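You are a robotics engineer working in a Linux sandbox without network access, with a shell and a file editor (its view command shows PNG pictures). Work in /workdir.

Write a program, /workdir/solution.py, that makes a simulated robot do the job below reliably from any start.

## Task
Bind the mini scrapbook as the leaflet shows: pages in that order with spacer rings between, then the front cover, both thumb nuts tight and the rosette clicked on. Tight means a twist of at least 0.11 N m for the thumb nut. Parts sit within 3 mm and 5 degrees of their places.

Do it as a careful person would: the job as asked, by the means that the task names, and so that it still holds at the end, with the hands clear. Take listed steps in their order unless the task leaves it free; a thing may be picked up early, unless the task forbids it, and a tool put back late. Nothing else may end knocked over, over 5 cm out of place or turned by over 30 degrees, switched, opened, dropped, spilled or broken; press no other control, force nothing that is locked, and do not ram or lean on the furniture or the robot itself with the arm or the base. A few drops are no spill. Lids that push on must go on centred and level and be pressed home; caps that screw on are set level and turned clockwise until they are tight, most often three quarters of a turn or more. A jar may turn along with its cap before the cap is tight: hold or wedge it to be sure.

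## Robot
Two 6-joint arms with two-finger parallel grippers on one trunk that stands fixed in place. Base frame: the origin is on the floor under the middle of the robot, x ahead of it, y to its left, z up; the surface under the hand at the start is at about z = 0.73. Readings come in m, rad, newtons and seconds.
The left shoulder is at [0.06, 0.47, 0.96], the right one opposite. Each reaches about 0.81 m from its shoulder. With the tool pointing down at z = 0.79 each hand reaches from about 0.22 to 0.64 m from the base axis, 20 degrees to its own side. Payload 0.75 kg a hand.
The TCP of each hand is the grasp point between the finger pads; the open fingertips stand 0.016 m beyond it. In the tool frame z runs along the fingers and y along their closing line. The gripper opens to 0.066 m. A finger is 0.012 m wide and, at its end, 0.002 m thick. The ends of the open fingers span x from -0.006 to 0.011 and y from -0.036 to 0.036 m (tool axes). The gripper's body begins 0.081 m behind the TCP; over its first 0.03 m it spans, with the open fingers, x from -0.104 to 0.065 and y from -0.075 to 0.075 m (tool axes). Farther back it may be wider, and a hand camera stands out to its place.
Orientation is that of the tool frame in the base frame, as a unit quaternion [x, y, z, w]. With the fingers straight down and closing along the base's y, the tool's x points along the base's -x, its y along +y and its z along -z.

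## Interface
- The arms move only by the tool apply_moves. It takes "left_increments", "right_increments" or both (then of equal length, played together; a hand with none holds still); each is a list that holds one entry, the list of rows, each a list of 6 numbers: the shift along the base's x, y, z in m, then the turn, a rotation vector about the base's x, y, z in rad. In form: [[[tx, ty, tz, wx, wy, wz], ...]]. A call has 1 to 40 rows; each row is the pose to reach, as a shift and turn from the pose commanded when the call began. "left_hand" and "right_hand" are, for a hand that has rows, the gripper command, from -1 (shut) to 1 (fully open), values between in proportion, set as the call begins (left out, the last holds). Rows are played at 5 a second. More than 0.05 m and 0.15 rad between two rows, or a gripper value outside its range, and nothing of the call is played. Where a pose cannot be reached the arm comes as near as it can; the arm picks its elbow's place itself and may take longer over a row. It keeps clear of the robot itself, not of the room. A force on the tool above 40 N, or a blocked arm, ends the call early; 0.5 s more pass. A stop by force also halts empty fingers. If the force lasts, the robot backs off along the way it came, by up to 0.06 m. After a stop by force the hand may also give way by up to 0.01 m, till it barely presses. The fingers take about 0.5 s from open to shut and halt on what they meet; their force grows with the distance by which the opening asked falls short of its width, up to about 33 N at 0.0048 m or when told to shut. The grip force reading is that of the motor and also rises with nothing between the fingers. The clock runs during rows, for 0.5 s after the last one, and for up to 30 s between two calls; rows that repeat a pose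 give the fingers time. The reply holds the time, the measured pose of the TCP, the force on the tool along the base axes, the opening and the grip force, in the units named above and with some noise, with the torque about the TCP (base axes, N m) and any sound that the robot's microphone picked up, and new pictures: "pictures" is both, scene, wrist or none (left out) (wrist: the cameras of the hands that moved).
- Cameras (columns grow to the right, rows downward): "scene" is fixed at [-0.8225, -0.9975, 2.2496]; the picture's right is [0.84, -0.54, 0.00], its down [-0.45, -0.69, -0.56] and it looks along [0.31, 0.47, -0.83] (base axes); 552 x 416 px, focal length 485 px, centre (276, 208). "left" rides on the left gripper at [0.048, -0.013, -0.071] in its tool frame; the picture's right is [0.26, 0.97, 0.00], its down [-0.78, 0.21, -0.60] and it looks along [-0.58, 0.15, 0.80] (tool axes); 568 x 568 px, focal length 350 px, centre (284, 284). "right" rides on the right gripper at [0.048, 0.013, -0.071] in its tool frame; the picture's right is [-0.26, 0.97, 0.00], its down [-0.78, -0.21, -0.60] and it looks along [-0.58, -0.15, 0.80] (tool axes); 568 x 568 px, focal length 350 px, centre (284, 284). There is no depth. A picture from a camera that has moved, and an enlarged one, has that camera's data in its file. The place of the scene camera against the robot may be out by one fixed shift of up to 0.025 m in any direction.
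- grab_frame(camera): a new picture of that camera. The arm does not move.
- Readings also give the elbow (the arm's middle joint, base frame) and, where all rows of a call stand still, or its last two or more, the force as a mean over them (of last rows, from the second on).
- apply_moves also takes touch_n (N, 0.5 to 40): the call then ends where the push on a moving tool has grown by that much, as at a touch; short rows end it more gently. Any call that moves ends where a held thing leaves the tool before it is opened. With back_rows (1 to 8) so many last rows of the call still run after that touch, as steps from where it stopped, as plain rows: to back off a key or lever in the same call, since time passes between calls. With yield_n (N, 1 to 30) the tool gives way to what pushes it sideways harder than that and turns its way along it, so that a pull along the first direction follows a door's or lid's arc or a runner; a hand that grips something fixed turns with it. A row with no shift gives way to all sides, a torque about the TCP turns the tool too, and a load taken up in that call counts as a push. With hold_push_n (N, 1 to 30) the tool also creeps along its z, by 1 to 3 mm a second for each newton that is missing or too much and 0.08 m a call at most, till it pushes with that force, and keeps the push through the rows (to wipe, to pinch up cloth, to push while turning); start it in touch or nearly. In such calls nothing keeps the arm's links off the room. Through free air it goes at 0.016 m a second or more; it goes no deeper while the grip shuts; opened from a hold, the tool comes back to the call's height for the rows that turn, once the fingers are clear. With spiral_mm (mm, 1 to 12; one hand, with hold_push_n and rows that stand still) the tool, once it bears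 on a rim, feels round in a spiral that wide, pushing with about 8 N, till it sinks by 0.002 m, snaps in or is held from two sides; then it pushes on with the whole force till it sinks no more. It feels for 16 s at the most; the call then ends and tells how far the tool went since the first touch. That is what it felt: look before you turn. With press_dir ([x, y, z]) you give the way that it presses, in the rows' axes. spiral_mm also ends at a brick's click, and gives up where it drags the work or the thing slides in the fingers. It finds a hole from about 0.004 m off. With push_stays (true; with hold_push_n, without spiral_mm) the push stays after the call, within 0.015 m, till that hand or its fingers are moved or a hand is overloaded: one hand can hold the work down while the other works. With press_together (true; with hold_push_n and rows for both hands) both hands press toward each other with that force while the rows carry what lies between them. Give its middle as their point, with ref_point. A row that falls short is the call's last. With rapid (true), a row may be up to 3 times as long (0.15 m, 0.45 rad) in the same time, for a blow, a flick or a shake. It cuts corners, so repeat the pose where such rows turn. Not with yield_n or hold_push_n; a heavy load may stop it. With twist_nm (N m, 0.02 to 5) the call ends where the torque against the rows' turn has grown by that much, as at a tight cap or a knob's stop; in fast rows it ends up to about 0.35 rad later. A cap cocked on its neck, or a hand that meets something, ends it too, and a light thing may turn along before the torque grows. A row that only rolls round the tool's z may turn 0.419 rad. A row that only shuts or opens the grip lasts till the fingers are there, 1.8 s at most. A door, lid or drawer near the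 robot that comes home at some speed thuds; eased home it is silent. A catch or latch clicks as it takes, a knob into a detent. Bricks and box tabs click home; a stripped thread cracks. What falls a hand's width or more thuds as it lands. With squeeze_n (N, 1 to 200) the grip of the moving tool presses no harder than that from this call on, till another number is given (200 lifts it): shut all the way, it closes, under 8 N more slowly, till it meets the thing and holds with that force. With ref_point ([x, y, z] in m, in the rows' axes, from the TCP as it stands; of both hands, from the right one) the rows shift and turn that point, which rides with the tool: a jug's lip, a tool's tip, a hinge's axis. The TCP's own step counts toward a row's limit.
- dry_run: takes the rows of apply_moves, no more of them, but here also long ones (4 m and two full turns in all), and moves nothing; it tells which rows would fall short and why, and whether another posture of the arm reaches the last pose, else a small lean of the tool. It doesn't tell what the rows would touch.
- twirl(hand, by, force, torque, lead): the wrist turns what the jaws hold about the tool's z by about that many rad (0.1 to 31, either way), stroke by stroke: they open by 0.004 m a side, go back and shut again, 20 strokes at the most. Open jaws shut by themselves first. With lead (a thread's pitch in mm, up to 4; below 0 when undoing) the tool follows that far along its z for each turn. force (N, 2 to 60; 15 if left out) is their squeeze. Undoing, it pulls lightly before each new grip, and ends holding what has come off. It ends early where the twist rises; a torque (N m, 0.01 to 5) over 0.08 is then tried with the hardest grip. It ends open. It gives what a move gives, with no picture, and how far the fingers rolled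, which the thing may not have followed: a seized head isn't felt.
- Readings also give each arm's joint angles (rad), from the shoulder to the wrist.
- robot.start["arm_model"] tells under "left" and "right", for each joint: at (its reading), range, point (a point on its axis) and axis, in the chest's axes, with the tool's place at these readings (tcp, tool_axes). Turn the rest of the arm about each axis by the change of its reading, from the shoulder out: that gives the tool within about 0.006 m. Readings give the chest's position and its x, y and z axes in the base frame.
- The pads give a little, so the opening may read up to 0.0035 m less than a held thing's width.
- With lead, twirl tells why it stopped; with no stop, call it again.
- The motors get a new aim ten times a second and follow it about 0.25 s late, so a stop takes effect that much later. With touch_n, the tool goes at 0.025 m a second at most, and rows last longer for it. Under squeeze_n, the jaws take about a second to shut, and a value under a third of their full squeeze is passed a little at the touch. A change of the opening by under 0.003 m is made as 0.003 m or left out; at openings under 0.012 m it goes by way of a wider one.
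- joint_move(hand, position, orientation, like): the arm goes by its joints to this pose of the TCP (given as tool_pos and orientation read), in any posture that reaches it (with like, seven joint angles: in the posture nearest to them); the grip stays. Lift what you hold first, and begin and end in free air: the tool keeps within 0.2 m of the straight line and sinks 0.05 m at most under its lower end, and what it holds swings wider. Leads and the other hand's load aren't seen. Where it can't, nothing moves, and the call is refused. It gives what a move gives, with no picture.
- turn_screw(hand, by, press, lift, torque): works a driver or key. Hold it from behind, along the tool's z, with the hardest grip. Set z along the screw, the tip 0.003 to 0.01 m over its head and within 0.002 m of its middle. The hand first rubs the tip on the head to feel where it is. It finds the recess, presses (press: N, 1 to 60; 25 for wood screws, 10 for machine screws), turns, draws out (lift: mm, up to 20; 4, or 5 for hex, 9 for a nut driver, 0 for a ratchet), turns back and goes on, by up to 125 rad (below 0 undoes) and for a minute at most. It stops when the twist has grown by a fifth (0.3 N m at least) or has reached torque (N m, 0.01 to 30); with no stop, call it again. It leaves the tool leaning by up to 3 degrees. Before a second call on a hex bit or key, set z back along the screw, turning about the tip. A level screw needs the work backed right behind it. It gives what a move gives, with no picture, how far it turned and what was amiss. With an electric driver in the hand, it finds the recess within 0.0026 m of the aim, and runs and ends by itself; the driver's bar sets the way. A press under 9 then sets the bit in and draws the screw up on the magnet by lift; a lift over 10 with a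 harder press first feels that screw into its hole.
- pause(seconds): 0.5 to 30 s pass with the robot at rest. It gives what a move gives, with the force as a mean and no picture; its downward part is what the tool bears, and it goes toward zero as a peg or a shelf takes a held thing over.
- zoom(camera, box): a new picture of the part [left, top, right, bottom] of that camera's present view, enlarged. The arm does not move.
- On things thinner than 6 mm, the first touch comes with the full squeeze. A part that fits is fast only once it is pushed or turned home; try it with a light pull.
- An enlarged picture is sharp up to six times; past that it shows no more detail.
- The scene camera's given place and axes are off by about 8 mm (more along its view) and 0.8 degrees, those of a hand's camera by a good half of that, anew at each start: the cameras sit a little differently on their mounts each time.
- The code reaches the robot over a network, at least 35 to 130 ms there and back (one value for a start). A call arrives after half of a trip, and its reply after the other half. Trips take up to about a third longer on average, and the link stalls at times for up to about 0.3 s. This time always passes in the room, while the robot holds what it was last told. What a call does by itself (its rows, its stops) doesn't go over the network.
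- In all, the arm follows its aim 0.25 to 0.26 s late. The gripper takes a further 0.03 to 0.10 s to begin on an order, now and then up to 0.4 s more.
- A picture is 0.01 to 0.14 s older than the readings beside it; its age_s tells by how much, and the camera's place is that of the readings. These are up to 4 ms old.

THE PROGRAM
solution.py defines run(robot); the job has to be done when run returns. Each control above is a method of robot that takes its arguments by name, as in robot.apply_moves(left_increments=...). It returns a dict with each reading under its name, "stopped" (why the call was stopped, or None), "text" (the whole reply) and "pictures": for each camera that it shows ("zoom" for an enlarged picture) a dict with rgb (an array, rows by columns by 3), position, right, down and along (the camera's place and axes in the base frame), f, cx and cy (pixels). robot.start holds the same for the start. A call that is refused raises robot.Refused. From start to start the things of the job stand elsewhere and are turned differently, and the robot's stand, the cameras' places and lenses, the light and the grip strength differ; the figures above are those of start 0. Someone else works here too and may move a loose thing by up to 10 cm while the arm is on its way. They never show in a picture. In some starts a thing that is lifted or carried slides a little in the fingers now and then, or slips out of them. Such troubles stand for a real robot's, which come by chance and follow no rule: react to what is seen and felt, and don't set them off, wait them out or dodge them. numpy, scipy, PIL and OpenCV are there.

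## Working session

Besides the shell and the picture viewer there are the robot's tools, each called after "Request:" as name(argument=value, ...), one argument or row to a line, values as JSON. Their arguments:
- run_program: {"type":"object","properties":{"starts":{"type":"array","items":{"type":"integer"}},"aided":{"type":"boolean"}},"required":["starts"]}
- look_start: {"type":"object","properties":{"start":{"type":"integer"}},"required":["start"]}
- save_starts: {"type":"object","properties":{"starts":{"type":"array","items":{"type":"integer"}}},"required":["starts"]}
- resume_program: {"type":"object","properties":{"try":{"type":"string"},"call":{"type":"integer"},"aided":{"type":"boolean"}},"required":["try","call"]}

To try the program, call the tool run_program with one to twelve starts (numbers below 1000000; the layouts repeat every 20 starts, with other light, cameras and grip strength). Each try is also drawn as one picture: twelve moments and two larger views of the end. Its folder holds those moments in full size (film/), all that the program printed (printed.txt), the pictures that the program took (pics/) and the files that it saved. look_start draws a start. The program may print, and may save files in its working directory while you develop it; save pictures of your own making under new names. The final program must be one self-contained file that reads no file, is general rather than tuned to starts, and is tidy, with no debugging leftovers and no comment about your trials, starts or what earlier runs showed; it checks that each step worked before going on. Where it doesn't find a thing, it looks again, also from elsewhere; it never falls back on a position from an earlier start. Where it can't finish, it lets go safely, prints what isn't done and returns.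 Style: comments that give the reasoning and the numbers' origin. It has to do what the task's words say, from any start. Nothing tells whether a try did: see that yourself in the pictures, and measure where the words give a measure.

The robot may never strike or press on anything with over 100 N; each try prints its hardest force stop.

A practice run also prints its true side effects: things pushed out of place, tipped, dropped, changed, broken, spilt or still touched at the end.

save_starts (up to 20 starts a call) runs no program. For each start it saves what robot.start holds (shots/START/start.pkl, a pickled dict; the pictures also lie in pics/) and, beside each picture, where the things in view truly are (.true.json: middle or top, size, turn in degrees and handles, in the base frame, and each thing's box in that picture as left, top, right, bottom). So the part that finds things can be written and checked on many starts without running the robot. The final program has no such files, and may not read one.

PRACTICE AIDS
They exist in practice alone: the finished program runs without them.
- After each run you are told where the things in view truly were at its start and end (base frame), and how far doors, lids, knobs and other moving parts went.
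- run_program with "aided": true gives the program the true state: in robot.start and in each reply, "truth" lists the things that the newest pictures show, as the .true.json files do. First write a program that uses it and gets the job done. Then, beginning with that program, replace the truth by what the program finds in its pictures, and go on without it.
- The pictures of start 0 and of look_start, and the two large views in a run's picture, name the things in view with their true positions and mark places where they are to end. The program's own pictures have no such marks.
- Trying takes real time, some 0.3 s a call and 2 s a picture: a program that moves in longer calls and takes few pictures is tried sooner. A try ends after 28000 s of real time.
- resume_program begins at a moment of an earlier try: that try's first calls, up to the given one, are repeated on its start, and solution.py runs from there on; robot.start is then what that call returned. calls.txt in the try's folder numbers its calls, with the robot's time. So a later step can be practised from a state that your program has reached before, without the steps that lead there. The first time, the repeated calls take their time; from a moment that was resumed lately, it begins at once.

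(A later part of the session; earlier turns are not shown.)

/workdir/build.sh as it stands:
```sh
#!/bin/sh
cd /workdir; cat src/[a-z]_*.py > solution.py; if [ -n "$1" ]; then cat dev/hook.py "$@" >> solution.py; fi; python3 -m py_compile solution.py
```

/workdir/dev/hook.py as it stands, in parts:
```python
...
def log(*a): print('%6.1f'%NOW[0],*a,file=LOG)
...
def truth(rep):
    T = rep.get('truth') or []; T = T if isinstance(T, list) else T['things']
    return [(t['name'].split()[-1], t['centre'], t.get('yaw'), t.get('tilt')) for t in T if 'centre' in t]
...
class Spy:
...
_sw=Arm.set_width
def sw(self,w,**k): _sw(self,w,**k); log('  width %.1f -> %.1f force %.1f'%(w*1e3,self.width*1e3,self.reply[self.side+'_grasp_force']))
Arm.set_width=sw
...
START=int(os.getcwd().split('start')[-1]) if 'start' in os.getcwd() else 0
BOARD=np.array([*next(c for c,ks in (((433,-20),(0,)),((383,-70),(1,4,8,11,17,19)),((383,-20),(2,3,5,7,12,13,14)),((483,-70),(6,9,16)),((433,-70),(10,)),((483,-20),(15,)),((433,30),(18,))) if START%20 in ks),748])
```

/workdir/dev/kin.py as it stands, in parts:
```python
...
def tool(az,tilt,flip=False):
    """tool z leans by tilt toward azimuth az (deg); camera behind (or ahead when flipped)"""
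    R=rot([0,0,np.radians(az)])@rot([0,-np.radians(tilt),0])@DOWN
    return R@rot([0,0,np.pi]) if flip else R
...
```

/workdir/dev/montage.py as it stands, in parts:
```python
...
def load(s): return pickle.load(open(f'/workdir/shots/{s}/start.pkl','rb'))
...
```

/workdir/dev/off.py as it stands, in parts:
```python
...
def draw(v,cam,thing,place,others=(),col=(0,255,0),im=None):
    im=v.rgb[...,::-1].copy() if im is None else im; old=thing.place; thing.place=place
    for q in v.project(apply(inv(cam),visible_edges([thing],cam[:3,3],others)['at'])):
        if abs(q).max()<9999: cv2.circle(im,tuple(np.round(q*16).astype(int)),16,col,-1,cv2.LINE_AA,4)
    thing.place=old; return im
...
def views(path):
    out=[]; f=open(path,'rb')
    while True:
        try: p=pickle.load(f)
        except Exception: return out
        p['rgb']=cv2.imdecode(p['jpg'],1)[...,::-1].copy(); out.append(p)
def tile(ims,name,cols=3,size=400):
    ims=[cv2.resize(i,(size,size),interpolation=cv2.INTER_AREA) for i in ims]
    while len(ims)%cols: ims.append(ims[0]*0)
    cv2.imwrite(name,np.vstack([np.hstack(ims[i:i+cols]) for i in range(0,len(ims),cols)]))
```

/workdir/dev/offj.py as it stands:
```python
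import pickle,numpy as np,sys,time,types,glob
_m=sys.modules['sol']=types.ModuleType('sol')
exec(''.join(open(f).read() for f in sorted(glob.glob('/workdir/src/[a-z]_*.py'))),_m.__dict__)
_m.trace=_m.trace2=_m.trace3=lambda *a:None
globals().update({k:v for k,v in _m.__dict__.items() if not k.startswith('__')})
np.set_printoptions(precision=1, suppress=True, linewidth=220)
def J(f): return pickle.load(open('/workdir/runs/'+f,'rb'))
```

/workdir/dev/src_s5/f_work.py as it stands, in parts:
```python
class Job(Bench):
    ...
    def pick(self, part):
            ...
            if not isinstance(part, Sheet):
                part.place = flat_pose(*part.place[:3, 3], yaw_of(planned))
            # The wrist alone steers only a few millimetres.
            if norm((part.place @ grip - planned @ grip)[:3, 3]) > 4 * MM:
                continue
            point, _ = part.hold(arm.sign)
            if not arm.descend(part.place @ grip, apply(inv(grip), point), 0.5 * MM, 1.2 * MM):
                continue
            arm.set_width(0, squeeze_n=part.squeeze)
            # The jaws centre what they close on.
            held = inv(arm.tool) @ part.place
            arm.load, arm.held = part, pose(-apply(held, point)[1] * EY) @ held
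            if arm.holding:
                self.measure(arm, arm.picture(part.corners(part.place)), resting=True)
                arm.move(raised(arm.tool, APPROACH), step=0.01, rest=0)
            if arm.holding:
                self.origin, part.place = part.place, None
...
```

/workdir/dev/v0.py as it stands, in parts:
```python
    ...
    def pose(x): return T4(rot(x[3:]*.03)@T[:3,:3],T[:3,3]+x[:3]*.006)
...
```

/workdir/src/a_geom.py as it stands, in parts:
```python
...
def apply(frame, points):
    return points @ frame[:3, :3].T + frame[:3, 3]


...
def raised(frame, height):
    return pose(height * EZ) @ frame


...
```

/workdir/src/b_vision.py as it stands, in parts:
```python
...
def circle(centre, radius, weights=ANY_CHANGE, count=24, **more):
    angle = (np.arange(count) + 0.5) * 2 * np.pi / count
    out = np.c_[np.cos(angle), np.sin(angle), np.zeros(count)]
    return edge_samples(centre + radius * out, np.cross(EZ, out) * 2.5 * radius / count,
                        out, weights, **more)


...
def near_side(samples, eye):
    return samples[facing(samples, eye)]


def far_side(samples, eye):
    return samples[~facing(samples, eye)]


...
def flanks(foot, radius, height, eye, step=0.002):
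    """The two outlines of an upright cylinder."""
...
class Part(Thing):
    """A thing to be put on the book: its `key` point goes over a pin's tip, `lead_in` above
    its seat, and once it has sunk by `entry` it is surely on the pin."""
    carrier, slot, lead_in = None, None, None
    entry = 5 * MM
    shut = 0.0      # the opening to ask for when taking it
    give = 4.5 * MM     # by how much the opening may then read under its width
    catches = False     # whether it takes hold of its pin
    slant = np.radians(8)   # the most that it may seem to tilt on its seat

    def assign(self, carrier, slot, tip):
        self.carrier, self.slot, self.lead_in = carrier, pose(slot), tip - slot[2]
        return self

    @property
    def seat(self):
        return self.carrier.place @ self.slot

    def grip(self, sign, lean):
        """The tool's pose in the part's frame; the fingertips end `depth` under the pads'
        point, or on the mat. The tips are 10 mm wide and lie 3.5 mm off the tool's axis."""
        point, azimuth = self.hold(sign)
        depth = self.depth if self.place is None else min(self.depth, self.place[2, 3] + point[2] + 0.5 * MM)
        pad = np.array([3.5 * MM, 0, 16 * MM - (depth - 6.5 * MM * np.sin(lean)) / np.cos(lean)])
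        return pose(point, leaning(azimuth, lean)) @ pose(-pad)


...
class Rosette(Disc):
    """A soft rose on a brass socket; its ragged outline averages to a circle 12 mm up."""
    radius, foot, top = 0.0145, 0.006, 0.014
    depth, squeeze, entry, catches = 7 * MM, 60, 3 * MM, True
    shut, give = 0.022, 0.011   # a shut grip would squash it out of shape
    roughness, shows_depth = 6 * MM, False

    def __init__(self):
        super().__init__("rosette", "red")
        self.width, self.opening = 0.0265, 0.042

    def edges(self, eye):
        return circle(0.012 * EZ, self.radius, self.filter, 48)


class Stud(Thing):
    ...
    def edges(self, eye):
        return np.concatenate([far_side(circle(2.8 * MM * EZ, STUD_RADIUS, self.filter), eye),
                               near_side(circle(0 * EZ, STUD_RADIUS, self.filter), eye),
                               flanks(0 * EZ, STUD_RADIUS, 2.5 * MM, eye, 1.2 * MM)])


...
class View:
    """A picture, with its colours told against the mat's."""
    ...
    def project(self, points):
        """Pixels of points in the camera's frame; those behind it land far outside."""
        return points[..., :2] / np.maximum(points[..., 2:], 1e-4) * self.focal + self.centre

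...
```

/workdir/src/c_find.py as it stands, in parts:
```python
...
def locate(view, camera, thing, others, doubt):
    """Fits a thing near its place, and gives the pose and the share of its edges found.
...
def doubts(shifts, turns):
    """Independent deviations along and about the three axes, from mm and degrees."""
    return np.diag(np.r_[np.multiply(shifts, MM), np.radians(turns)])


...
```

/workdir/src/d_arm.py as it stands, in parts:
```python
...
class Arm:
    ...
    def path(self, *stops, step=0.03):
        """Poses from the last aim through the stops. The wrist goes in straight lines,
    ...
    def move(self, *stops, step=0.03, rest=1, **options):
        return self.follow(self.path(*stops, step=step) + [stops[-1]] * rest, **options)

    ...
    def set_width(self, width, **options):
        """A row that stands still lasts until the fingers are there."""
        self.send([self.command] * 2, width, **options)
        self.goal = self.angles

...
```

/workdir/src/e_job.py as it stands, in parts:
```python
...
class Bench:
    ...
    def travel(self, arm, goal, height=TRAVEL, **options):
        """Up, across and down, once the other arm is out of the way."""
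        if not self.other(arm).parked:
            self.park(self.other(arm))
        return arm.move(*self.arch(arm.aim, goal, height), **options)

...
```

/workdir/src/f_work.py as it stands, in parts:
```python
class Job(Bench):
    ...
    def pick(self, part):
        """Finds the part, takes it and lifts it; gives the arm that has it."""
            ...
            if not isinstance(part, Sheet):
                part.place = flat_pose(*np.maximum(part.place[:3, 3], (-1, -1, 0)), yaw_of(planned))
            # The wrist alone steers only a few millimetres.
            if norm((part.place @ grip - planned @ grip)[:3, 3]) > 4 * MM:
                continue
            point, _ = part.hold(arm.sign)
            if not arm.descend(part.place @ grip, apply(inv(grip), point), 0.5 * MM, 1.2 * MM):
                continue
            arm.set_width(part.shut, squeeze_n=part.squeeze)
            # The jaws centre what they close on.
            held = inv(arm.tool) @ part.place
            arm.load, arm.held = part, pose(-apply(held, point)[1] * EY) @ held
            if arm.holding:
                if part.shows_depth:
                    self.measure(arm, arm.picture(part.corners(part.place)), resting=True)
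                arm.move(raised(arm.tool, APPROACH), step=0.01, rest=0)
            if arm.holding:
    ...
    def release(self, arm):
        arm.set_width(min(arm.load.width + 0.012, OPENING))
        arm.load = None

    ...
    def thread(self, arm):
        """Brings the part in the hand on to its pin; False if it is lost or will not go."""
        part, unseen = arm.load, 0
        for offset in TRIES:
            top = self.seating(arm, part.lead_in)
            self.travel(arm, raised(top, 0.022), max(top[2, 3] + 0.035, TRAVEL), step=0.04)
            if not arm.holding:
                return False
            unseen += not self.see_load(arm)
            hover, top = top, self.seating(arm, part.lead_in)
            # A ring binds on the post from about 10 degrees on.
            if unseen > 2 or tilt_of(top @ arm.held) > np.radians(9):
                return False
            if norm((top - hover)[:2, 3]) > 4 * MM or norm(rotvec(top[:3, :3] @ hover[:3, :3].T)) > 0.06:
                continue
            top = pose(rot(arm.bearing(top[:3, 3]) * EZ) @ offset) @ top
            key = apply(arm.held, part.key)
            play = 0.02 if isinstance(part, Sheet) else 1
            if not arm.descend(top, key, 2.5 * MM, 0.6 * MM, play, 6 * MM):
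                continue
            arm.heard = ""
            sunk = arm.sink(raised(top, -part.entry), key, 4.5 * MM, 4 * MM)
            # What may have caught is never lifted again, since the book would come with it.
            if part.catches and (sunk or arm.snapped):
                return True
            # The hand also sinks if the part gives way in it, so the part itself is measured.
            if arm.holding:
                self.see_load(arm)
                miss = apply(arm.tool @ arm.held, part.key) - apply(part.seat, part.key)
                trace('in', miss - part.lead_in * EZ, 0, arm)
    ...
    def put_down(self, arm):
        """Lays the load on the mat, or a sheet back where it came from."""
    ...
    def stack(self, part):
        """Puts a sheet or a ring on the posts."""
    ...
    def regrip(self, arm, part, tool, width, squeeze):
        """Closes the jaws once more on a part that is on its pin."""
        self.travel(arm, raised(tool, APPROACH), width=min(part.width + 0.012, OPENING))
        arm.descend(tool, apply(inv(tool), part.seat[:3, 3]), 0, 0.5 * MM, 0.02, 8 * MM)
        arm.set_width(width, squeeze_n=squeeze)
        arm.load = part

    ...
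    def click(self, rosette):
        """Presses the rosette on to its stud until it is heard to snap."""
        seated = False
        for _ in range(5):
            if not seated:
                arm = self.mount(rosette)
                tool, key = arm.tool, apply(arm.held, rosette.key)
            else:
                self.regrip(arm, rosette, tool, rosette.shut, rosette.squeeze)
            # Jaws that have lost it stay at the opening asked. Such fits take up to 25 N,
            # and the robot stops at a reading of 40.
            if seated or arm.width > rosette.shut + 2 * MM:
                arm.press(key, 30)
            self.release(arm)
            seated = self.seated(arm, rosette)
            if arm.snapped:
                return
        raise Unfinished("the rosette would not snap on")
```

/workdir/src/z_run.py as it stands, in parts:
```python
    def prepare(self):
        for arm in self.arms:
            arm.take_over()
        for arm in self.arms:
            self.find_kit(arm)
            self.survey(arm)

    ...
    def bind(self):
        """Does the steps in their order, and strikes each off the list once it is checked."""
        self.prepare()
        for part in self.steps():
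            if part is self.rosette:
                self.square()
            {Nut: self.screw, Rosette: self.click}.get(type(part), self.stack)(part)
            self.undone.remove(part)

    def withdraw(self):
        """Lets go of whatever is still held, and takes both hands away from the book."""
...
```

View /workdir/pics/a.png

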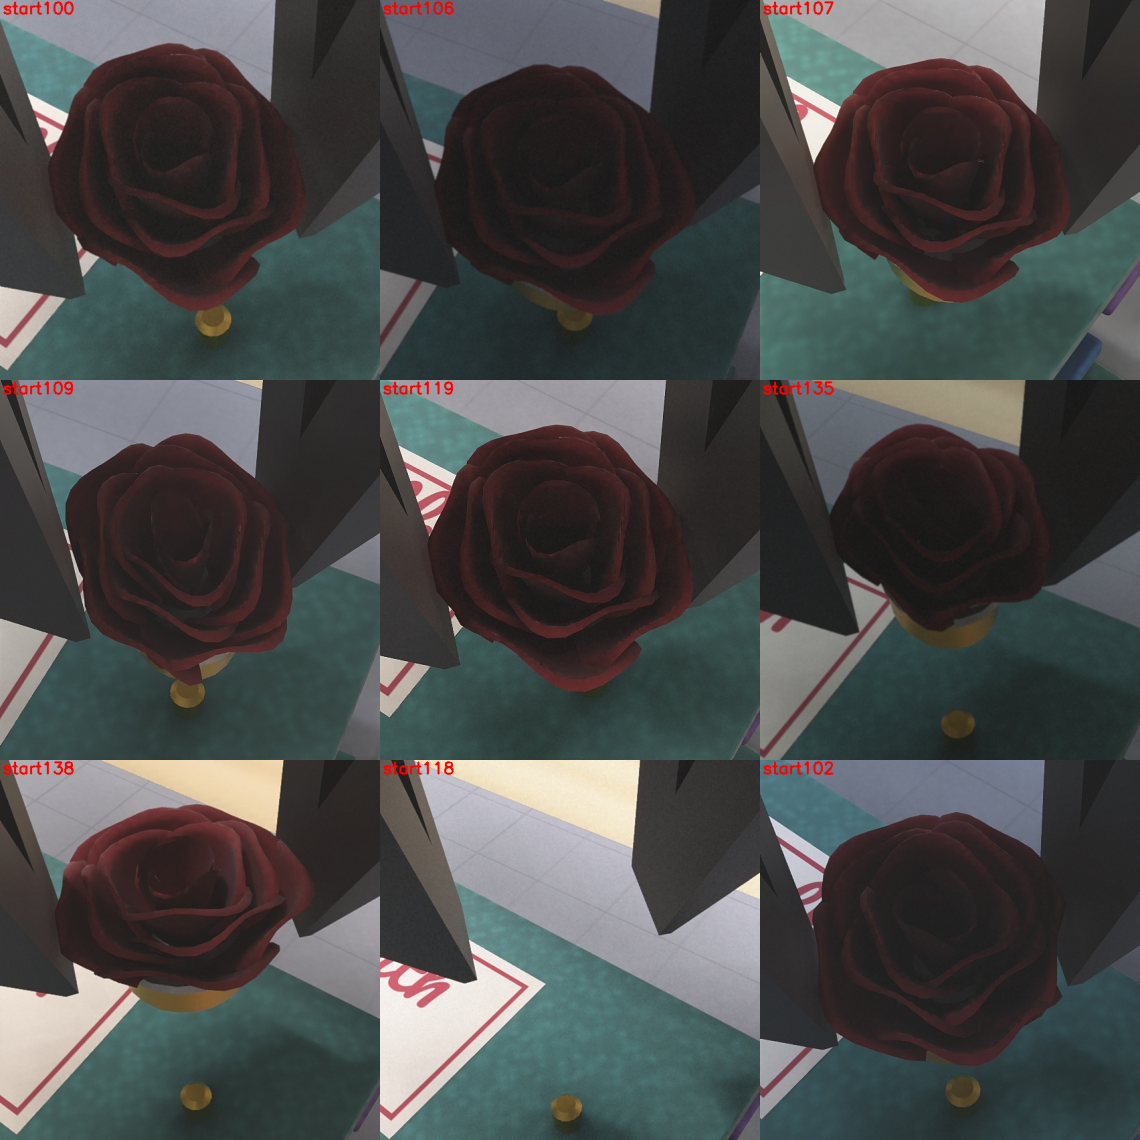

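```bash
cd /workdir && cat > dev/t26.py <<'E'
import sys,re; sys.path.insert(0,'dev')
from offj import *
import off
def V(p):
    v=View(dict(rgb=p['rgb'],f=p['f'],cx=p['c'][0]+.5,cy=p['c'][1]+.5),p['grey']); return v
data=[]
for d in sorted(glob.glob('runs/03[67]_*')):
    ids=[]; 
    for l in open(d+'/log.txt'):
        if 'PIC' in l: n=int(l.split()[-1])
        if 'see stud' in l and float(l.split()[4])>0.01: ids.append(n)
    if not ids: continue
    with open(d+'/views.pkl','rb') as f:
        for k in range(max(ids)+1):
            p=pickle.load(f)
            if k in ids: p['rgb']=cv2.imdecode(p['jpg'],1)[...,::-1].copy(); data.append((d[9:],k,p))
pickle.dump(data,open('dev/studs.pkl','wb'))
E
python3 dev/t26.py; cat > dev/t27.py <<'E'
import sys,re; sys.path.insert(0,'dev')
from offj import *
import off
data=pickle.load(open('dev/studs.pkl','rb'))
def mk(f,z1,r1,fl):
    class S(Stud):
        def edges(self,eye):
            w=self.filter*f
            return np.concatenate([far_side(circle(z1*MM*EZ,r1*MM,w),eye),near_side(circle(0*EZ,STUD_RADIUS,w),eye),flanks(0*EZ,STUD_RADIUS,2.5*MM,eye,1.2*MM)][:3 if fl else 2])
    return S()
ims=[]
for name,k,p in data:
    v=View(dict(rgb=p['rgb'],f=p['f'],cx=p['c'][0]+.5,cy=p['c'][1]+.5),p['grey']); out=[]
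    for m in ((1,2.8,2.2,1),(0,2.8,2.2,1),(3,2.8,2.2,1),(3,2.8,2.2,0)):
        s=mk(*m); s.place=pose(JIG+STUD+.048*EZ)
        pl,sup=locate(v,p['cam'],s,[],doubts((2,2,0),(0,0,0)))
        out.append('%.2f %5.1f %5.1f'%(sup,*((pl-s.place)[:2,3]*1e3)))
        if m[0]==3 and m[3]:
            im=off.draw(v,p['cam'],s,pl); c=v.project(apply(inv(p['cam']),pl[:3,3]+.002*EZ)).astype(int).clip(60,v.size-61)
            im=(im[c[1]-60:c[1]+60,c[0]-60:c[0]+60][::-1,::-1].astype(float)*1.6).clip(0,255).astype(np.uint8); cv2.putText(im,name[5:]+' %d'%k,(2,12),0,.4,(255,255,255),1); ims.append(im)
    print(name,k,' | '.join(out))
off.tile(ims,'pics/a.png',7,160)
E
python3 dev/t27.py
```

```text
start100 122 0.50   0.6   0.2 | 0.79   0.6   0.2 | 0.86   0.5   0.2 | 0.88   0.5   0.1
start101 117 0.71  -4.0  -0.1 | 0.89  -4.0  -0.1 | 0.93  -4.0  -0.1 | 0.92  -4.0  -0.1
start102 121 0.57  -1.6   1.3 | 0.82  -1.6   1.3 | 0.89  -1.6   1.2 | 0.92  -1.6   1.2
start106 140 0.38   2.3   0.3 | 0.64   1.0  -0.3 | 0.75   1.0  -0.3 | 0.79   1.0  -0.3
start106 142 0.57   1.1  -0.3 | 0.89   1.1  -0.3 | 0.89   1.0  -0.3 | 0.92   1.0  -0.4
start107 120 0.27  -1.1   0.1 | 0.32   0.8  -1.3 | 0.38  -3.0  -1.7 | 0.44  -3.0  -1.6
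start109 120 0.57   3.1   0.7 | 0.75   1.6   0.1 | 0.82   1.6   0.0 | 0.88   1.6   0.0
start109 122 0.57   3.1   0.7 | 0.86   1.8   0.1 | 0.93   1.7   0.1 | 0.96   1.7   0.1
start109 124 0.57   3.4   0.4 | 0.93   2.1  -0.2 | 0.93   2.1  -0.2 | 0.96   2.1  -0.2
start109 126 0.61   3.2   0.5 | 0.82   2.0  -0.1 | 0.93   1.9  -0.1 | 0.96   1.9  -0.1
start110 122 0.61   2.0   0.2 | 0.93   2.0   0.3 | 0.93   2.0   0.2 | 0.92   2.0   0.2
start113 119 0.44   0.6   1.1 | 0.50   0.6   1.1 | 0.71  -0.6   0.2 | 0.71  -0.6   0.2
start115 120 0.57  -0.2   0.8 | 0.79  -1.7  -0.3 | 0.96  -1.8  -0.3 | 1.00  -1.8  -0.3
start116 122 0.71  -0.3  -0.0 | 0.93  -0.2   0.0 | 0.93  -0.3  -0.0 | 0.92  -0.3  -0.0
start118 121 0.82  -1.9   1.1 | 0.96  -1.9   1.1 | 1.00  -1.9   1.1 | 1.00  -1.9   1.1
start118 131 0.61  -2.7   0.5 | 0.93  -2.7   0.5 | 0.96  -2.7   0.5 | 1.00  -2.7   0.5
start119 121 0.11   1.5   2.6 | 0.32   1.6   2.4 | 0.38   2.7  -0.5 | 0.38   0.1  -1.8
start119 123 0.61   3.5   0.5 | 0.75   2.4  -0.2 | 0.82   2.3  -0.3 | 0.79   2.3  -0.3
start123 125 0.82  -1.2   1.3 | 0.75  -1.2   1.4 | 0.89  -1.2   1.3 | 0.88  -1.2   1.3
start123 127 0.79  -1.5   0.9 | 0.86  -1.5   0.9 | 0.93  -1.5   0.9 | 0.92  -1.5   0.9
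start126 130 0.68   4.5   0.7 | 0.71   2.9  -0.2 | 0.75   2.9  -0.2 | 0.83   2.9  -0.2
start126 131 0.57   3.1  -0.2 | 0.89   3.2  -0.2 | 0.89   3.1  -0.2 | 0.92   3.1  -0.2
start135 126 0.57  -1.1   1.6 | 0.82  -2.6   0.5 | 0.93  -2.6   0.5 | 1.00  -2.6   0.5
start135 128 0.50  -1.0   1.4 | 0.61  -2.4   0.4 | 0.86  -2.5   0.4 | 0.88  -2.5   0.4
start135 130 0.50  -0.9   1.6 | 0.71  -2.2   0.6 | 0.89  -2.2   0.6 | 0.96  -2.2   0.6
start135 132 0.54  -3.0  -0.1 | 0.77  -3.0  -0.1 | 0.89  -3.1  -0.1 | 0.95  -3.1  -0.1
start138 125 0.71   0.6   1.0 | 0.82   0.6   1.0 | 0.96   0.5   1.0 | 1.00   0.5   1.0
start138 126 0.08   1.6   2.1 | 0.50  -0.7   4.0 | 0.22  -2.6   2.0 | 0.26  -2.6   1.9
start138 127 0.57   2.1   2.1 | 0.82   0.8   1.0 | 0.89   0.8   1.0 | 0.96   0.7   1.0
start138 128 0.18   3.7   2.8 | 0.32   4.4   0.4 | 0.27  -0.3   1.3 | 0.26   3.6   2.8
start138 129 0.57   2.3   1.9 | 0.89   1.0   0.8 | 0.93   0.9   0.8 | 1.00   0.9   0.8
start139 128 0.89   1.6   0.6 | 0.96   1.6   0.6 | 0.96   1.6   0.5 | 1.00   1.6   0.5
start139 135 0.96   1.5   0.5 | 0.96   1.5   0.5 | 1.00   1.5   0.5 | 1.00   1.5   0.5
start139 152 0.89   1.3   0.2 | 0.96   1.3   0.2 | 0.96   1.3   0.2 | 1.00   1.3   0.2
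```

View /workdir/pics/a.png

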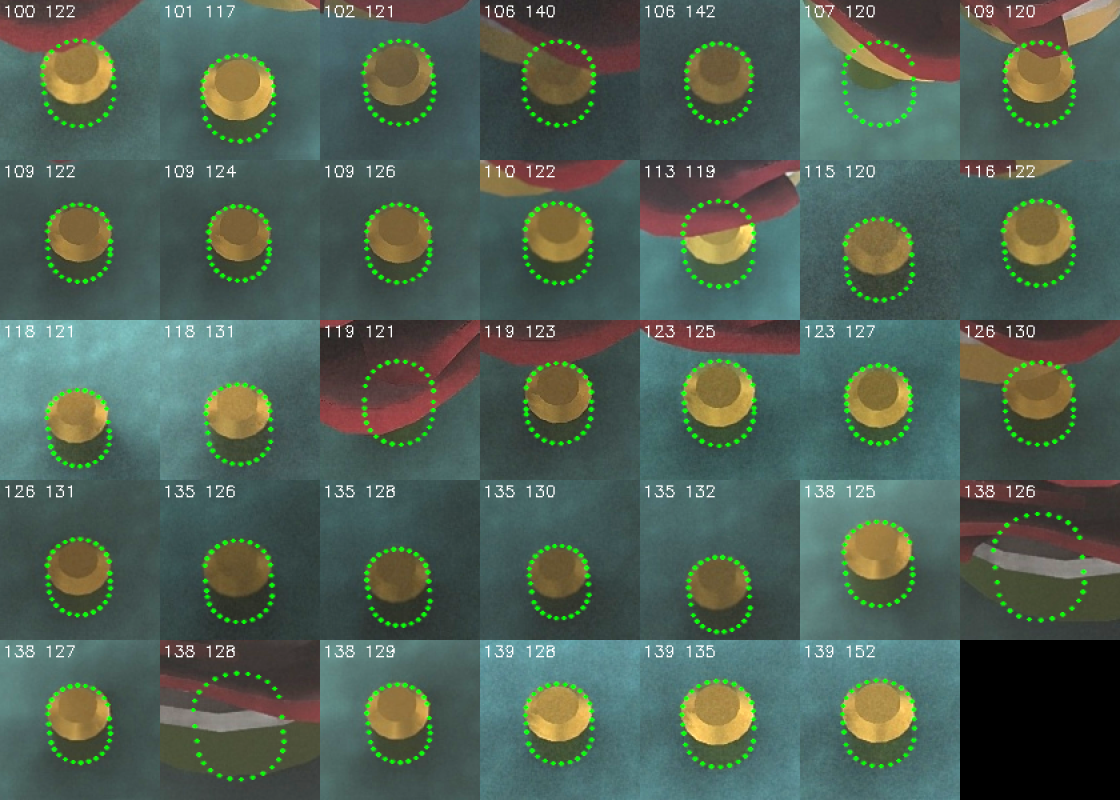

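```bash
cd /workdir
python3 - <<'E'
import sys; sys.path.insert(0,'dev'); from ed import *
sub(B,'''        return np.concatenate([far_side(circle(2.8 * MM * EZ, STUD_RADIUS, self.filter), eye),
                               near_side(circle(0 * EZ, STUD_RADIUS, self.filter), eye),
''','''        shaded = 3 * self.filter    # the hand's shadow leaves a third of the light
        return np.concatenate([far_side(circle(2.8 * MM * EZ, STUD_RADIUS, shaded), eye),
                               near_side(circle(0 * EZ, STUD_RADIUS, shaded), eye),
''')
sub(B,'''    shut = 0.0      # the opening to ask for when taking it
    give = 4.5 * MM     # by how much the opening may then read under its width
''','''    hover = 0.022   # from how high over the tip the camera sees the pin past it
    give = 4.5 * MM     # by how much the opening may read under its width
''')
sub(B,'''    depth, squeeze, entry, catches = 7 * MM, 60, 3 * MM, True
    shut, give = 0.022, 0.011   # a shut grip would squash it out of shape
''','''    depth, entry, hover, catches = 7 * MM, 3 * MM, 0.034, True
    # Under 8 N the jaws close slowly, so it does not squirt out of them; it squashes to 21 mm.
    squeeze, give = 5, 0.011
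    clamp = 0.022   # the opening for a firm grip that cannot crush it
''')
sub(B,"return circle(0.012 * EZ, self.radius, self.filter, 48)","return circle(0.012 * EZ, self.radius, 2 * self.filter, 48)   # it is a dark red")
sub(F,"arm.set_width(part.shut, squeeze_n=part.squeeze)","arm.set_width(0, squeeze_n=part.squeeze)")
sub(F,"self.travel(arm, raised(top, 0.022), max(top[2, 3] + 0.035, TRAVEL), step=0.04)","self.travel(arm, raised(top, part.hover), max(top[2, 3] + 0.035, TRAVEL), step=0.04)")
sub(F,'''            arm.heard = ""
            sunk =''','''            if part is self.rosette:
                arm.set_width(part.clamp, squeeze_n=60)
            arm.heard = ""
            sunk =''')
sub(F,"self.regrip(arm, rosette, tool, rosette.shut, rosette.squeeze)","self.regrip(arm, rosette, tool, rosette.clamp, 60)")
sub(F,"arm.width > rosette.shut + 2 * MM","arm.width > rosette.clamp + 2 * MM")
E
cat > dev/x17.py <<'E'
def ros(A):
    T=truth(A.reply); r=[t for t in T if t[0]=='rosette']
    if not r or A.held is None: return None
    return np.array(r[0][1])-BOARD-apply(A.tool@A.held,.0085*EZ)*1e3, r[0][3]
def run(robot):
    robot=Spy(robot,2400); job=Job(robot)
    try:
        job.prepare()
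        cover=job.sheets[-1]; job.stack(cover.assign(job.back,SHEET*EZ,POST_TOP))
        R=job.rosette; job.stud.place=cover.seat@pose(STUD); R.assign(job.stud,0*EZ,STUD_HEIGHT)
        sw=Arm.set_width
        def sw2(A,w,**k):
            if w==R.clamp: log('PRECLAMP w %.1f g %.1f'%(A.width*1e3,A.reply[A.side+'_grasp_force']),ros(A))
            sw(A,w,**k)
            if w==R.clamp: log('CLAMPED  w %.1f g %.1f'%(A.width*1e3,A.reply[A.side+'_grasp_force']),ros(A))
        Arm.set_width=sw2
        for i in range(4):
            A=job.pick(R); log('PICKED w %.1f'%(A.width*1e3),ros(A))
            ok=job.thread(A); log('THREADED',ok,A.snapped,ros(A))
            if A.snapped: job.release(A); break
            A.move(raised(A.tool,0.03),step=0.01)
            if A.holding: job.put_down(A)
            else: job.release(A)
        else: job.click(R); print('clicked')
    except Exception: log(traceback.format_exc()); print(traceback.format_exc()[-200:])
    job.withdraw()
E
./build.sh dev/x17.py
```

```text
(no output)
```

Request:
run_program(
  starts=[200,218,219,215,206,207],
  aided=true,
)

```text
start 200: the program ran to its end; ended at 304 s after 258 calls; force stops 0; side effects: none; picture: runs/039_start200/film.png
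truly, at the start (base frame, m): photo page middle [0.433, -0.219, 0.759], turned -90.0 degrees; spacer ring middle [0.333, 0.3, 0.757], turned -90.0 degrees; spacer ring middle [0.333, -0.34, 0.757], turned -90.0 degrees; photo page middle [0.533, 0.171, 0.759], turned -90.0 degrees; spacer ring middle [0.383, 0.3, 0.757], turned -90.0 degrees; spacer ring middle [0.383, -0.34, 0.757], turned -90.0 degrees; photo page middle [0.333, -0.219, 0.759], turned -90.0 degrees; spacer ring middle [0.433, 0.3, 0.757], turned -90.0 degrees; spacer ring middle [0.433, -0.34, 0.757], turned -90.0 degrees; photo page middle [0.333, 0.171, 0.759], turned -90.0 degrees; spacer ring middle [0.483, -0.34, 0.757], turned -90.0 degrees; photo page middle [0.533, -0.219, 0.759], turned -90.0 degrees; spacer ring middle [0.533, -0.34, 0.757], turned -90.0 degrees; front cover middle [0.433, 0.17, 0.758], turned -90.0 degrees; thumb nut middle [0.358, 0.045, 0.753], turned 90.0 degrees; thumb nut middle [0.34, -0.013, 0.753], turned 114.0 degrees
truly, at the end (base frame, m): photo page middle [0.433, -0.219, 0.759], turned -90.0 degrees; spacer ring middle [0.333, -0.34, 0.757], turned -90.0 degrees; photo page middle [0.533, 0.171, 0.759], turned -90.0 degrees; spacer ring middle [0.383, -0.34, 0.757], turned -90.0 degrees; photo page middle [0.333, -0.219, 0.759], turned -90.0 degrees; spacer ring middle [0.433, -0.34, 0.757], turned -90.0 degrees; photo page middle [0.333, 0.171, 0.759], turned -90.0 degrees; spacer ring middle [0.483, -0.34, 0.757], turned -90.0 degrees; photo page middle [0.533, -0.219, 0.759], turned -90.0 degrees; spacer ring middle [0.533, -0.34, 0.757], turned -90.0 degrees; front cover middle [0.478, -0.025, 0.754], turned -90.0 degrees; snap rosette middle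 [0.478, -0.073, 0.763], turned 94.0 degrees; binding board middle [0.433, -0.02, 0.744], turned -90.0 degrees; back cover middle [0.478, -0.025, 0.778], turned -90.0 degrees; pink baby t-shirt middle [0.66, -0.566, 0.752], its own corners (two of the hem, then the upper outer ends) [[0.707, -0.593, 0.732], [0.647, -0.623, 0.732], [0.612, -0.595, 0.731], [0.739, -0.499, 0.731]], the middle of its top edge [0.631, -0.573, 0.76], 28% lying open
clicked

start 218: the program ran to its end; ended at 325 s after 284 calls; force stops 0; side effects: none; picture: runs/039_start218/film.png
truly, at the start (base frame, m): photo page middle [0.433, -0.17, 0.759], turned -90.0 degrees; spacer ring middle [0.333, 0.35, 0.757], turned -90.0 degrees; spacer ring middle [0.333, -0.29, 0.757], turned -90.0 degrees; photo page middle [0.533, 0.22, 0.759], turned -90.0 degrees; spacer ring middle [0.383, 0.35, 0.757], turned -90.0 degrees; spacer ring middle [0.383, -0.29, 0.757], turned -90.0 degrees; photo page middle [0.333, -0.17, 0.759], turned -90.0 degrees; spacer ring middle [0.433, -0.29, 0.757], turned -90.0 degrees; photo page middle [0.333, 0.22, 0.759], turned -90.0 degrees; spacer ring middle [0.483, -0.29, 0.757], turned -90.0 degrees; photo page middle [0.533, -0.17, 0.759], turned -90.0 degrees; spacer ring middle [0.533, 0.35, 0.757], turned -90.0 degrees; spacer ring middle [0.533, -0.29, 0.757], turned -90.0 degrees; front cover middle [0.433, 0.22, 0.758], turned -90.0 degrees; thumb nut middle [0.358, 0.095, 0.753], turned 90.0 degrees; thumb nut middle [0.358, 0.035, 0.753], turned 90.0 degrees
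truly, at the end (base frame, m): photo page middle [0.433, -0.169, 0.759], turned -90.0 degrees; spacer ring middle [0.333, -0.29, 0.757], turned -90.0 degrees; photo page middle [0.533, 0.221, 0.759], turned -90.0 degrees; photo page middle [0.333, -0.169, 0.759], turned -90.0 degrees; spacer ring middle [0.433, -0.29, 0.757], turned -90.0 degrees; photo page middle [0.333, 0.221, 0.759], turned -90.0 degrees; spacer ring middle [0.483, -0.29, 0.757], turned -90.0 degrees; photo page middle [0.533, -0.169, 0.759], turned -90.0 degrees; spacer ring middle [0.533, -0.29, 0.757], turned -90.0 degrees; front cover middle [0.478, 0.025, 0.754], turned -90.0 degrees; thumb nut middle [0.358, 0.095, 0.753], turned 90.0 degrees; thumb nut middle [0.358, 0.035, 0.753], turned 90.0 degrees; snap rosette middle [0.477, -0.023, 0.763], turned 103.0 degrees; pink baby t-shirt middle [0.66, -0.516, 0.752], its own corners (two of the hem, then the upper outer ends) [[0.707, -0.543, 0.732], [0.647, -0.573, 0.732], [0.612, -0.545, 0.731], [0.738, -0.449, 0.731]], the middle of its top edge [0.631, -0.523, 0.76], 28% lying open; binding board middle [0.433, 0.03, 0.744], turned -90.0 degrees; back cover middle [0.478, 0.025, 0.778], turned -90.0 degrees
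clicked

start 219: the program ran to its end; ended at 368 s after 339 calls; force stops 0; side effects: none; picture: runs/039_start219/film.png
truly, at the start (base frame, m): photo page middle [0.383, -0.27, 0.759], turned -90.0 degrees; spacer ring middle [0.283, 0.25, 0.757], turned -90.0 degrees; photo page middle [0.483, 0.12, 0.759], turned -90.0 degrees; spacer ring middle [0.333, 0.25, 0.757], turned -90.0 degrees; spacer ring middle [0.333, -0.39, 0.757], turned -90.0 degrees; photo page middle [0.283, -0.27, 0.759], turned -90.0 degrees; spacer ring middle [0.383, 0.25, 0.757], turned -90.0 degrees; spacer ring middle [0.383, -0.39, 0.757], turned -90.0 degrees; photo page middle [0.283, 0.12, 0.759], turned -90.0 degrees; spacer ring middle [0.433, 0.25, 0.757], turned -90.0 degrees; spacer ring middle [0.433, -0.39, 0.757], turned -90.0 degrees; photo page middle [0.483, -0.27, 0.759], turned -90.0 degrees; spacer ring middle [0.483, -0.39, 0.757], turned -90.0 degrees; front cover middle [0.383, 0.12, 0.758], turned -90.0 degrees; thumb nut middle [0.308, -0.005, 0.753], turned 90.0 degrees; back cover middle [0.428, -0.075, 0.778], turned -90.0 degrees
truly, at the end (base frame, m): photo page middle [0.383, -0.269, 0.759], turned -90.0 degrees; spacer ring middle [0.283, -0.39, 0.757], turned -90.0 degrees; photo page middle [0.483, 0.121, 0.759], turned -90.0 degrees; spacer ring middle [0.333, -0.39, 0.757], turned -90.0 degrees; photo page middle [0.283, -0.269, 0.759], turned -90.0 degrees; spacer ring middle [0.383, -0.39, 0.757], turned -90.0 degrees; photo page middle [0.283, 0.121, 0.759], turned -90.0 degrees; spacer ring middle [0.433, -0.39, 0.757], turned -90.0 degrees; photo page middle [0.483, -0.269, 0.759], turned -90.0 degrees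; spacer ring middle [0.483, -0.39, 0.757], turned -90.0 degrees; front cover middle [0.428, -0.075, 0.754], turned -91.0 degrees; snap rosette middle [0.427, -0.123, 0.763], turned 88.0 degrees; binding board middle [0.383, -0.07, 0.744], turned -90.0 degrees; back cover middle [0.428, -0.075, 0.778], turned -90.0 degrees; pink baby t-shirt middle [0.61, -0.616, 0.752], its own corners (two of the hem, then the upper outer ends) [[0.657, -0.643, 0.732], [0.597, -0.673, 0.732], [0.562, -0.645, 0.731], [0.688, -0.549, 0.731]], the middle of its top edge [0.581, -0.623, 0.76], 28% lying open; mini scrapbook leaflet middle [0.716, -0.136, 0.863], turned -106.0 degrees
clicked

start 215: the program ran to its end; ended at 355 s after 291 calls; force stops 0; side effects: none; picture: runs/039_start215/film.png
truly, at the start (base frame, m): photo page middle [0.483, -0.219, 0.759], turned -90.0 degrees; spacer ring middle [0.383, 0.3, 0.757], turned -90.0 degrees; spacer ring middle [0.383, -0.34, 0.757], turned -90.0 degrees; photo page middle [0.583, 0.171, 0.759], turned -90.0 degrees; spacer ring middle [0.433, 0.3, 0.757], turned -90.0 degrees; spacer ring middle [0.433, -0.34, 0.757], turned -90.0 degrees; photo page middle [0.383, -0.219, 0.759], turned -90.0 degrees; spacer ring middle [0.483, 0.3, 0.757], turned -90.0 degrees; spacer ring middle [0.483, -0.34, 0.757], turned -90.0 degrees; photo page middle [0.383, 0.171, 0.759], turned -90.0 degrees; spacer ring middle [0.533, -0.34, 0.757], turned -90.0 degrees; photo page middle [0.583, -0.219, 0.759], turned -90.0 degrees; spacer ring middle [0.583, -0.34, 0.757], turned -90.0 degrees; front cover middle [0.483, 0.17, 0.758], turned -90.0 degrees; thumb nut middle [0.408, 0.045, 0.753], turned 90.0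 degrees; thumb nut middle [0.408, -0.015, 0.753], turned 90.0 degrees
truly, at the end (base frame, m): photo page middle [0.483, -0.219, 0.759], turned -90.0 degrees; spacer ring middle [0.383, -0.34, 0.757], turned -90.0 degrees; photo page middle [0.583, 0.171, 0.759], turned -90.0 degrees; spacer ring middle [0.433, -0.34, 0.757], turned -90.0 degrees; photo page middle [0.383, -0.219, 0.759], turned -90.0 degrees; spacer ring middle [0.483, -0.34, 0.757], turned -90.0 degrees; photo page middle [0.383, 0.171, 0.759], turned -90.0 degrees; spacer ring middle [0.533, -0.34, 0.757], turned -90.0 degrees; photo page middle [0.583, -0.219, 0.759], turned -90.0 degrees; spacer ring middle [0.583, -0.34, 0.757], turned -90.0 degrees; front cover middle [0.528, -0.025, 0.754], turned -90.0 degrees; snap rosette middle [0.527, -0.073, 0.763], turned -150.0 degrees; binding board middle [0.483, -0.02, 0.744], turned -90.0 degrees; back cover middle [0.528, -0.025, 0.778], turned -90.0 degrees; pink baby t-shirt middle [0.71, -0.565, 0.752], its own corners (two of the hem, then the upper outer ends) [[0.757, -0.593, 0.732], [0.697, -0.623, 0.732], [0.662, -0.595, 0.731], [0.789, -0.499, 0.731]], the middle of its top edge [0.681, -0.573, 0.76], 28% lying open
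clicked

start 206: the program ran to its end; ended at 363 s after 351 calls; force stops 0; side effects: none; picture: runs/039_start206/film.png
truly, at the start (base frame, m): photo page middle [0.483, -0.27, 0.759], turned -90.0 degrees; spacer ring middle [0.383, 0.25, 0.757], turned -90.0 degrees; spacer ring middle [0.383, -0.39, 0.757], turned -90.0 degrees; photo page middle [0.583, 0.12, 0.759], turned -90.0 degrees; spacer ring middle [0.433, 0.25, 0.757], turned -90.0 degrees; spacer ring middle [0.433, -0.39, 0.757], turned -90.0 degrees; photo page middle [0.383, -0.27, 0.759], turned -90.0 degrees; spacer ring middle [0.483, -0.39, 0.757], turned -90.0 degrees; photo page middle [0.383, 0.12, 0.759], turned -90.0 degrees; spacer ring middle [0.533, 0.25, 0.757], turned -90.0 degrees; spacer ring middle [0.533, -0.39, 0.757], turned -90.0 degrees; photo page middle [0.583, -0.27, 0.759], turned -90.0 degrees; spacer ring middle [0.583, 0.25, 0.757], turned -90.0 degrees; spacer ring middle [0.583, -0.39, 0.757], turned -90.0 degrees; front cover middle [0.483, 0.12, 0.758], turned -90.0 degrees; thumb nut middle [0.391, 0.008, 0.753], turned 1.0 degrees
truly, at the end (base frame, m): photo page middle [0.483, -0.269, 0.759], turned -90.0 degrees; spacer ring middle [0.383, -0.39, 0.757], turned -90.0 degrees; photo page middle [0.583, 0.121, 0.759], turned -90.0 degrees; spacer ring middle [0.433, -0.39, 0.757], turned -90.0 degrees; photo page middle [0.383, -0.269, 0.759], turned -90.0 degrees; spacer ring middle [0.483, -0.39, 0.757], turned -90.0 degrees; photo page middle [0.383, 0.121, 0.759], turned -90.0 degrees; spacer ring middle [0.533, -0.39, 0.757], turned -90.0 degrees; photo page middle [0.583, -0.269, 0.759], turned -90.0 degrees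; spacer ring middle [0.583, -0.39, 0.757], turned -90.0 degrees; front cover middle [0.528, -0.075, 0.754], turned -90.0 degrees; snap rosette middle [0.528, -0.123, 0.763], turned 87.0 degrees; binding board middle [0.483, -0.07, 0.744], turned -90.0 degrees; back cover middle [0.528, -0.075, 0.778], turned -90.0 degrees
clicked

start 207: the program ran to its end; ended at 316 s after 283 calls; force stops 0; side effects: none; picture: runs/039_start207/film.png
truly, at the start (base frame, m): photo page middle [0.383, -0.22, 0.759], turned -90.0 degrees; photo page middle [0.483, 0.17, 0.759], turned -90.0 degrees; spacer ring middle [0.333, 0.3, 0.757], turned -90.0 degrees; photo page middle [0.283, -0.22, 0.759], turned -90.0 degrees; spacer ring middle [0.383, 0.3, 0.757], turned -90.0 degrees; spacer ring middle [0.383, -0.34, 0.757], turned -90.0 degrees; photo page middle [0.283, 0.17, 0.759], turned -90.0 degrees; spacer ring middle [0.433, 0.3, 0.757], turned -90.0 degrees; spacer ring middle [0.433, -0.34, 0.757], turned -90.0 degrees; photo page middle [0.483, -0.22, 0.759], turned -90.0 degrees; spacer ring middle [0.483, -0.34, 0.757], turned -90.0 degrees; front cover middle [0.383, 0.17, 0.758], turned -90.0 degrees; thumb nut middle [0.308, 0.045, 0.753], turned 90.0 degrees; back cover middle [0.428, -0.025, 0.778], turned -90.0 degrees; binding board middle [0.383, -0.02, 0.744], turned -90.0 degrees; mini scrapbook leaflet middle [0.689, 0.062, 0.863], turned -82.0 degrees
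truly, at the end (base frame, m): photo page middle [0.383, -0.219, 0.759], turned -90.0 degrees; spacer ring middle [0.283, -0.34, 0.757], turned -90.0 degrees; photo page middle [0.483, 0.171, 0.759], turned -90.0 degrees; spacer ring middle [0.333, -0.34, 0.757], turned -90.0 degrees; photo page middle [0.283, -0.219, 0.759], turned -90.0 degrees; spacer ring middle [0.383, -0.34, 0.757], turned -90.0 degrees; photo page middle [0.283, 0.171, 0.759], turned -90.0 degrees; spacer ring middle [0.433, -0.34, 0.757], turned -90.0 degrees; photo page middle [0.483, -0.219, 0.759], turned -90.0 degrees; spacer ring middle [0.483, -0.34, 0.757], turned -90.0 degrees; front cover middle [0.428, -0.025, 0.754], turned -91.0 degrees; snap rosette middle [0.427, -0.073, 0.763], turned 86.0 degrees; binding board middle [0.383, -0.02, 0.744], turned -90.0 degrees; back cover middle [0.428, -0.025, 0.778], turned -90.0 degrees; pink baby t-shirt middle [0.61, -0.566, 0.752], its own corners (two of the hem, then the upper outer ends) [[0.657, -0.593, 0.732], [0.597, -0.623, 0.732], [0.562, -0.595, 0.731], [0.688, -0.499, 0.731]], the middle of its top edge [0.581, -0.573, 0.76], 28% lying open
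clicked
```

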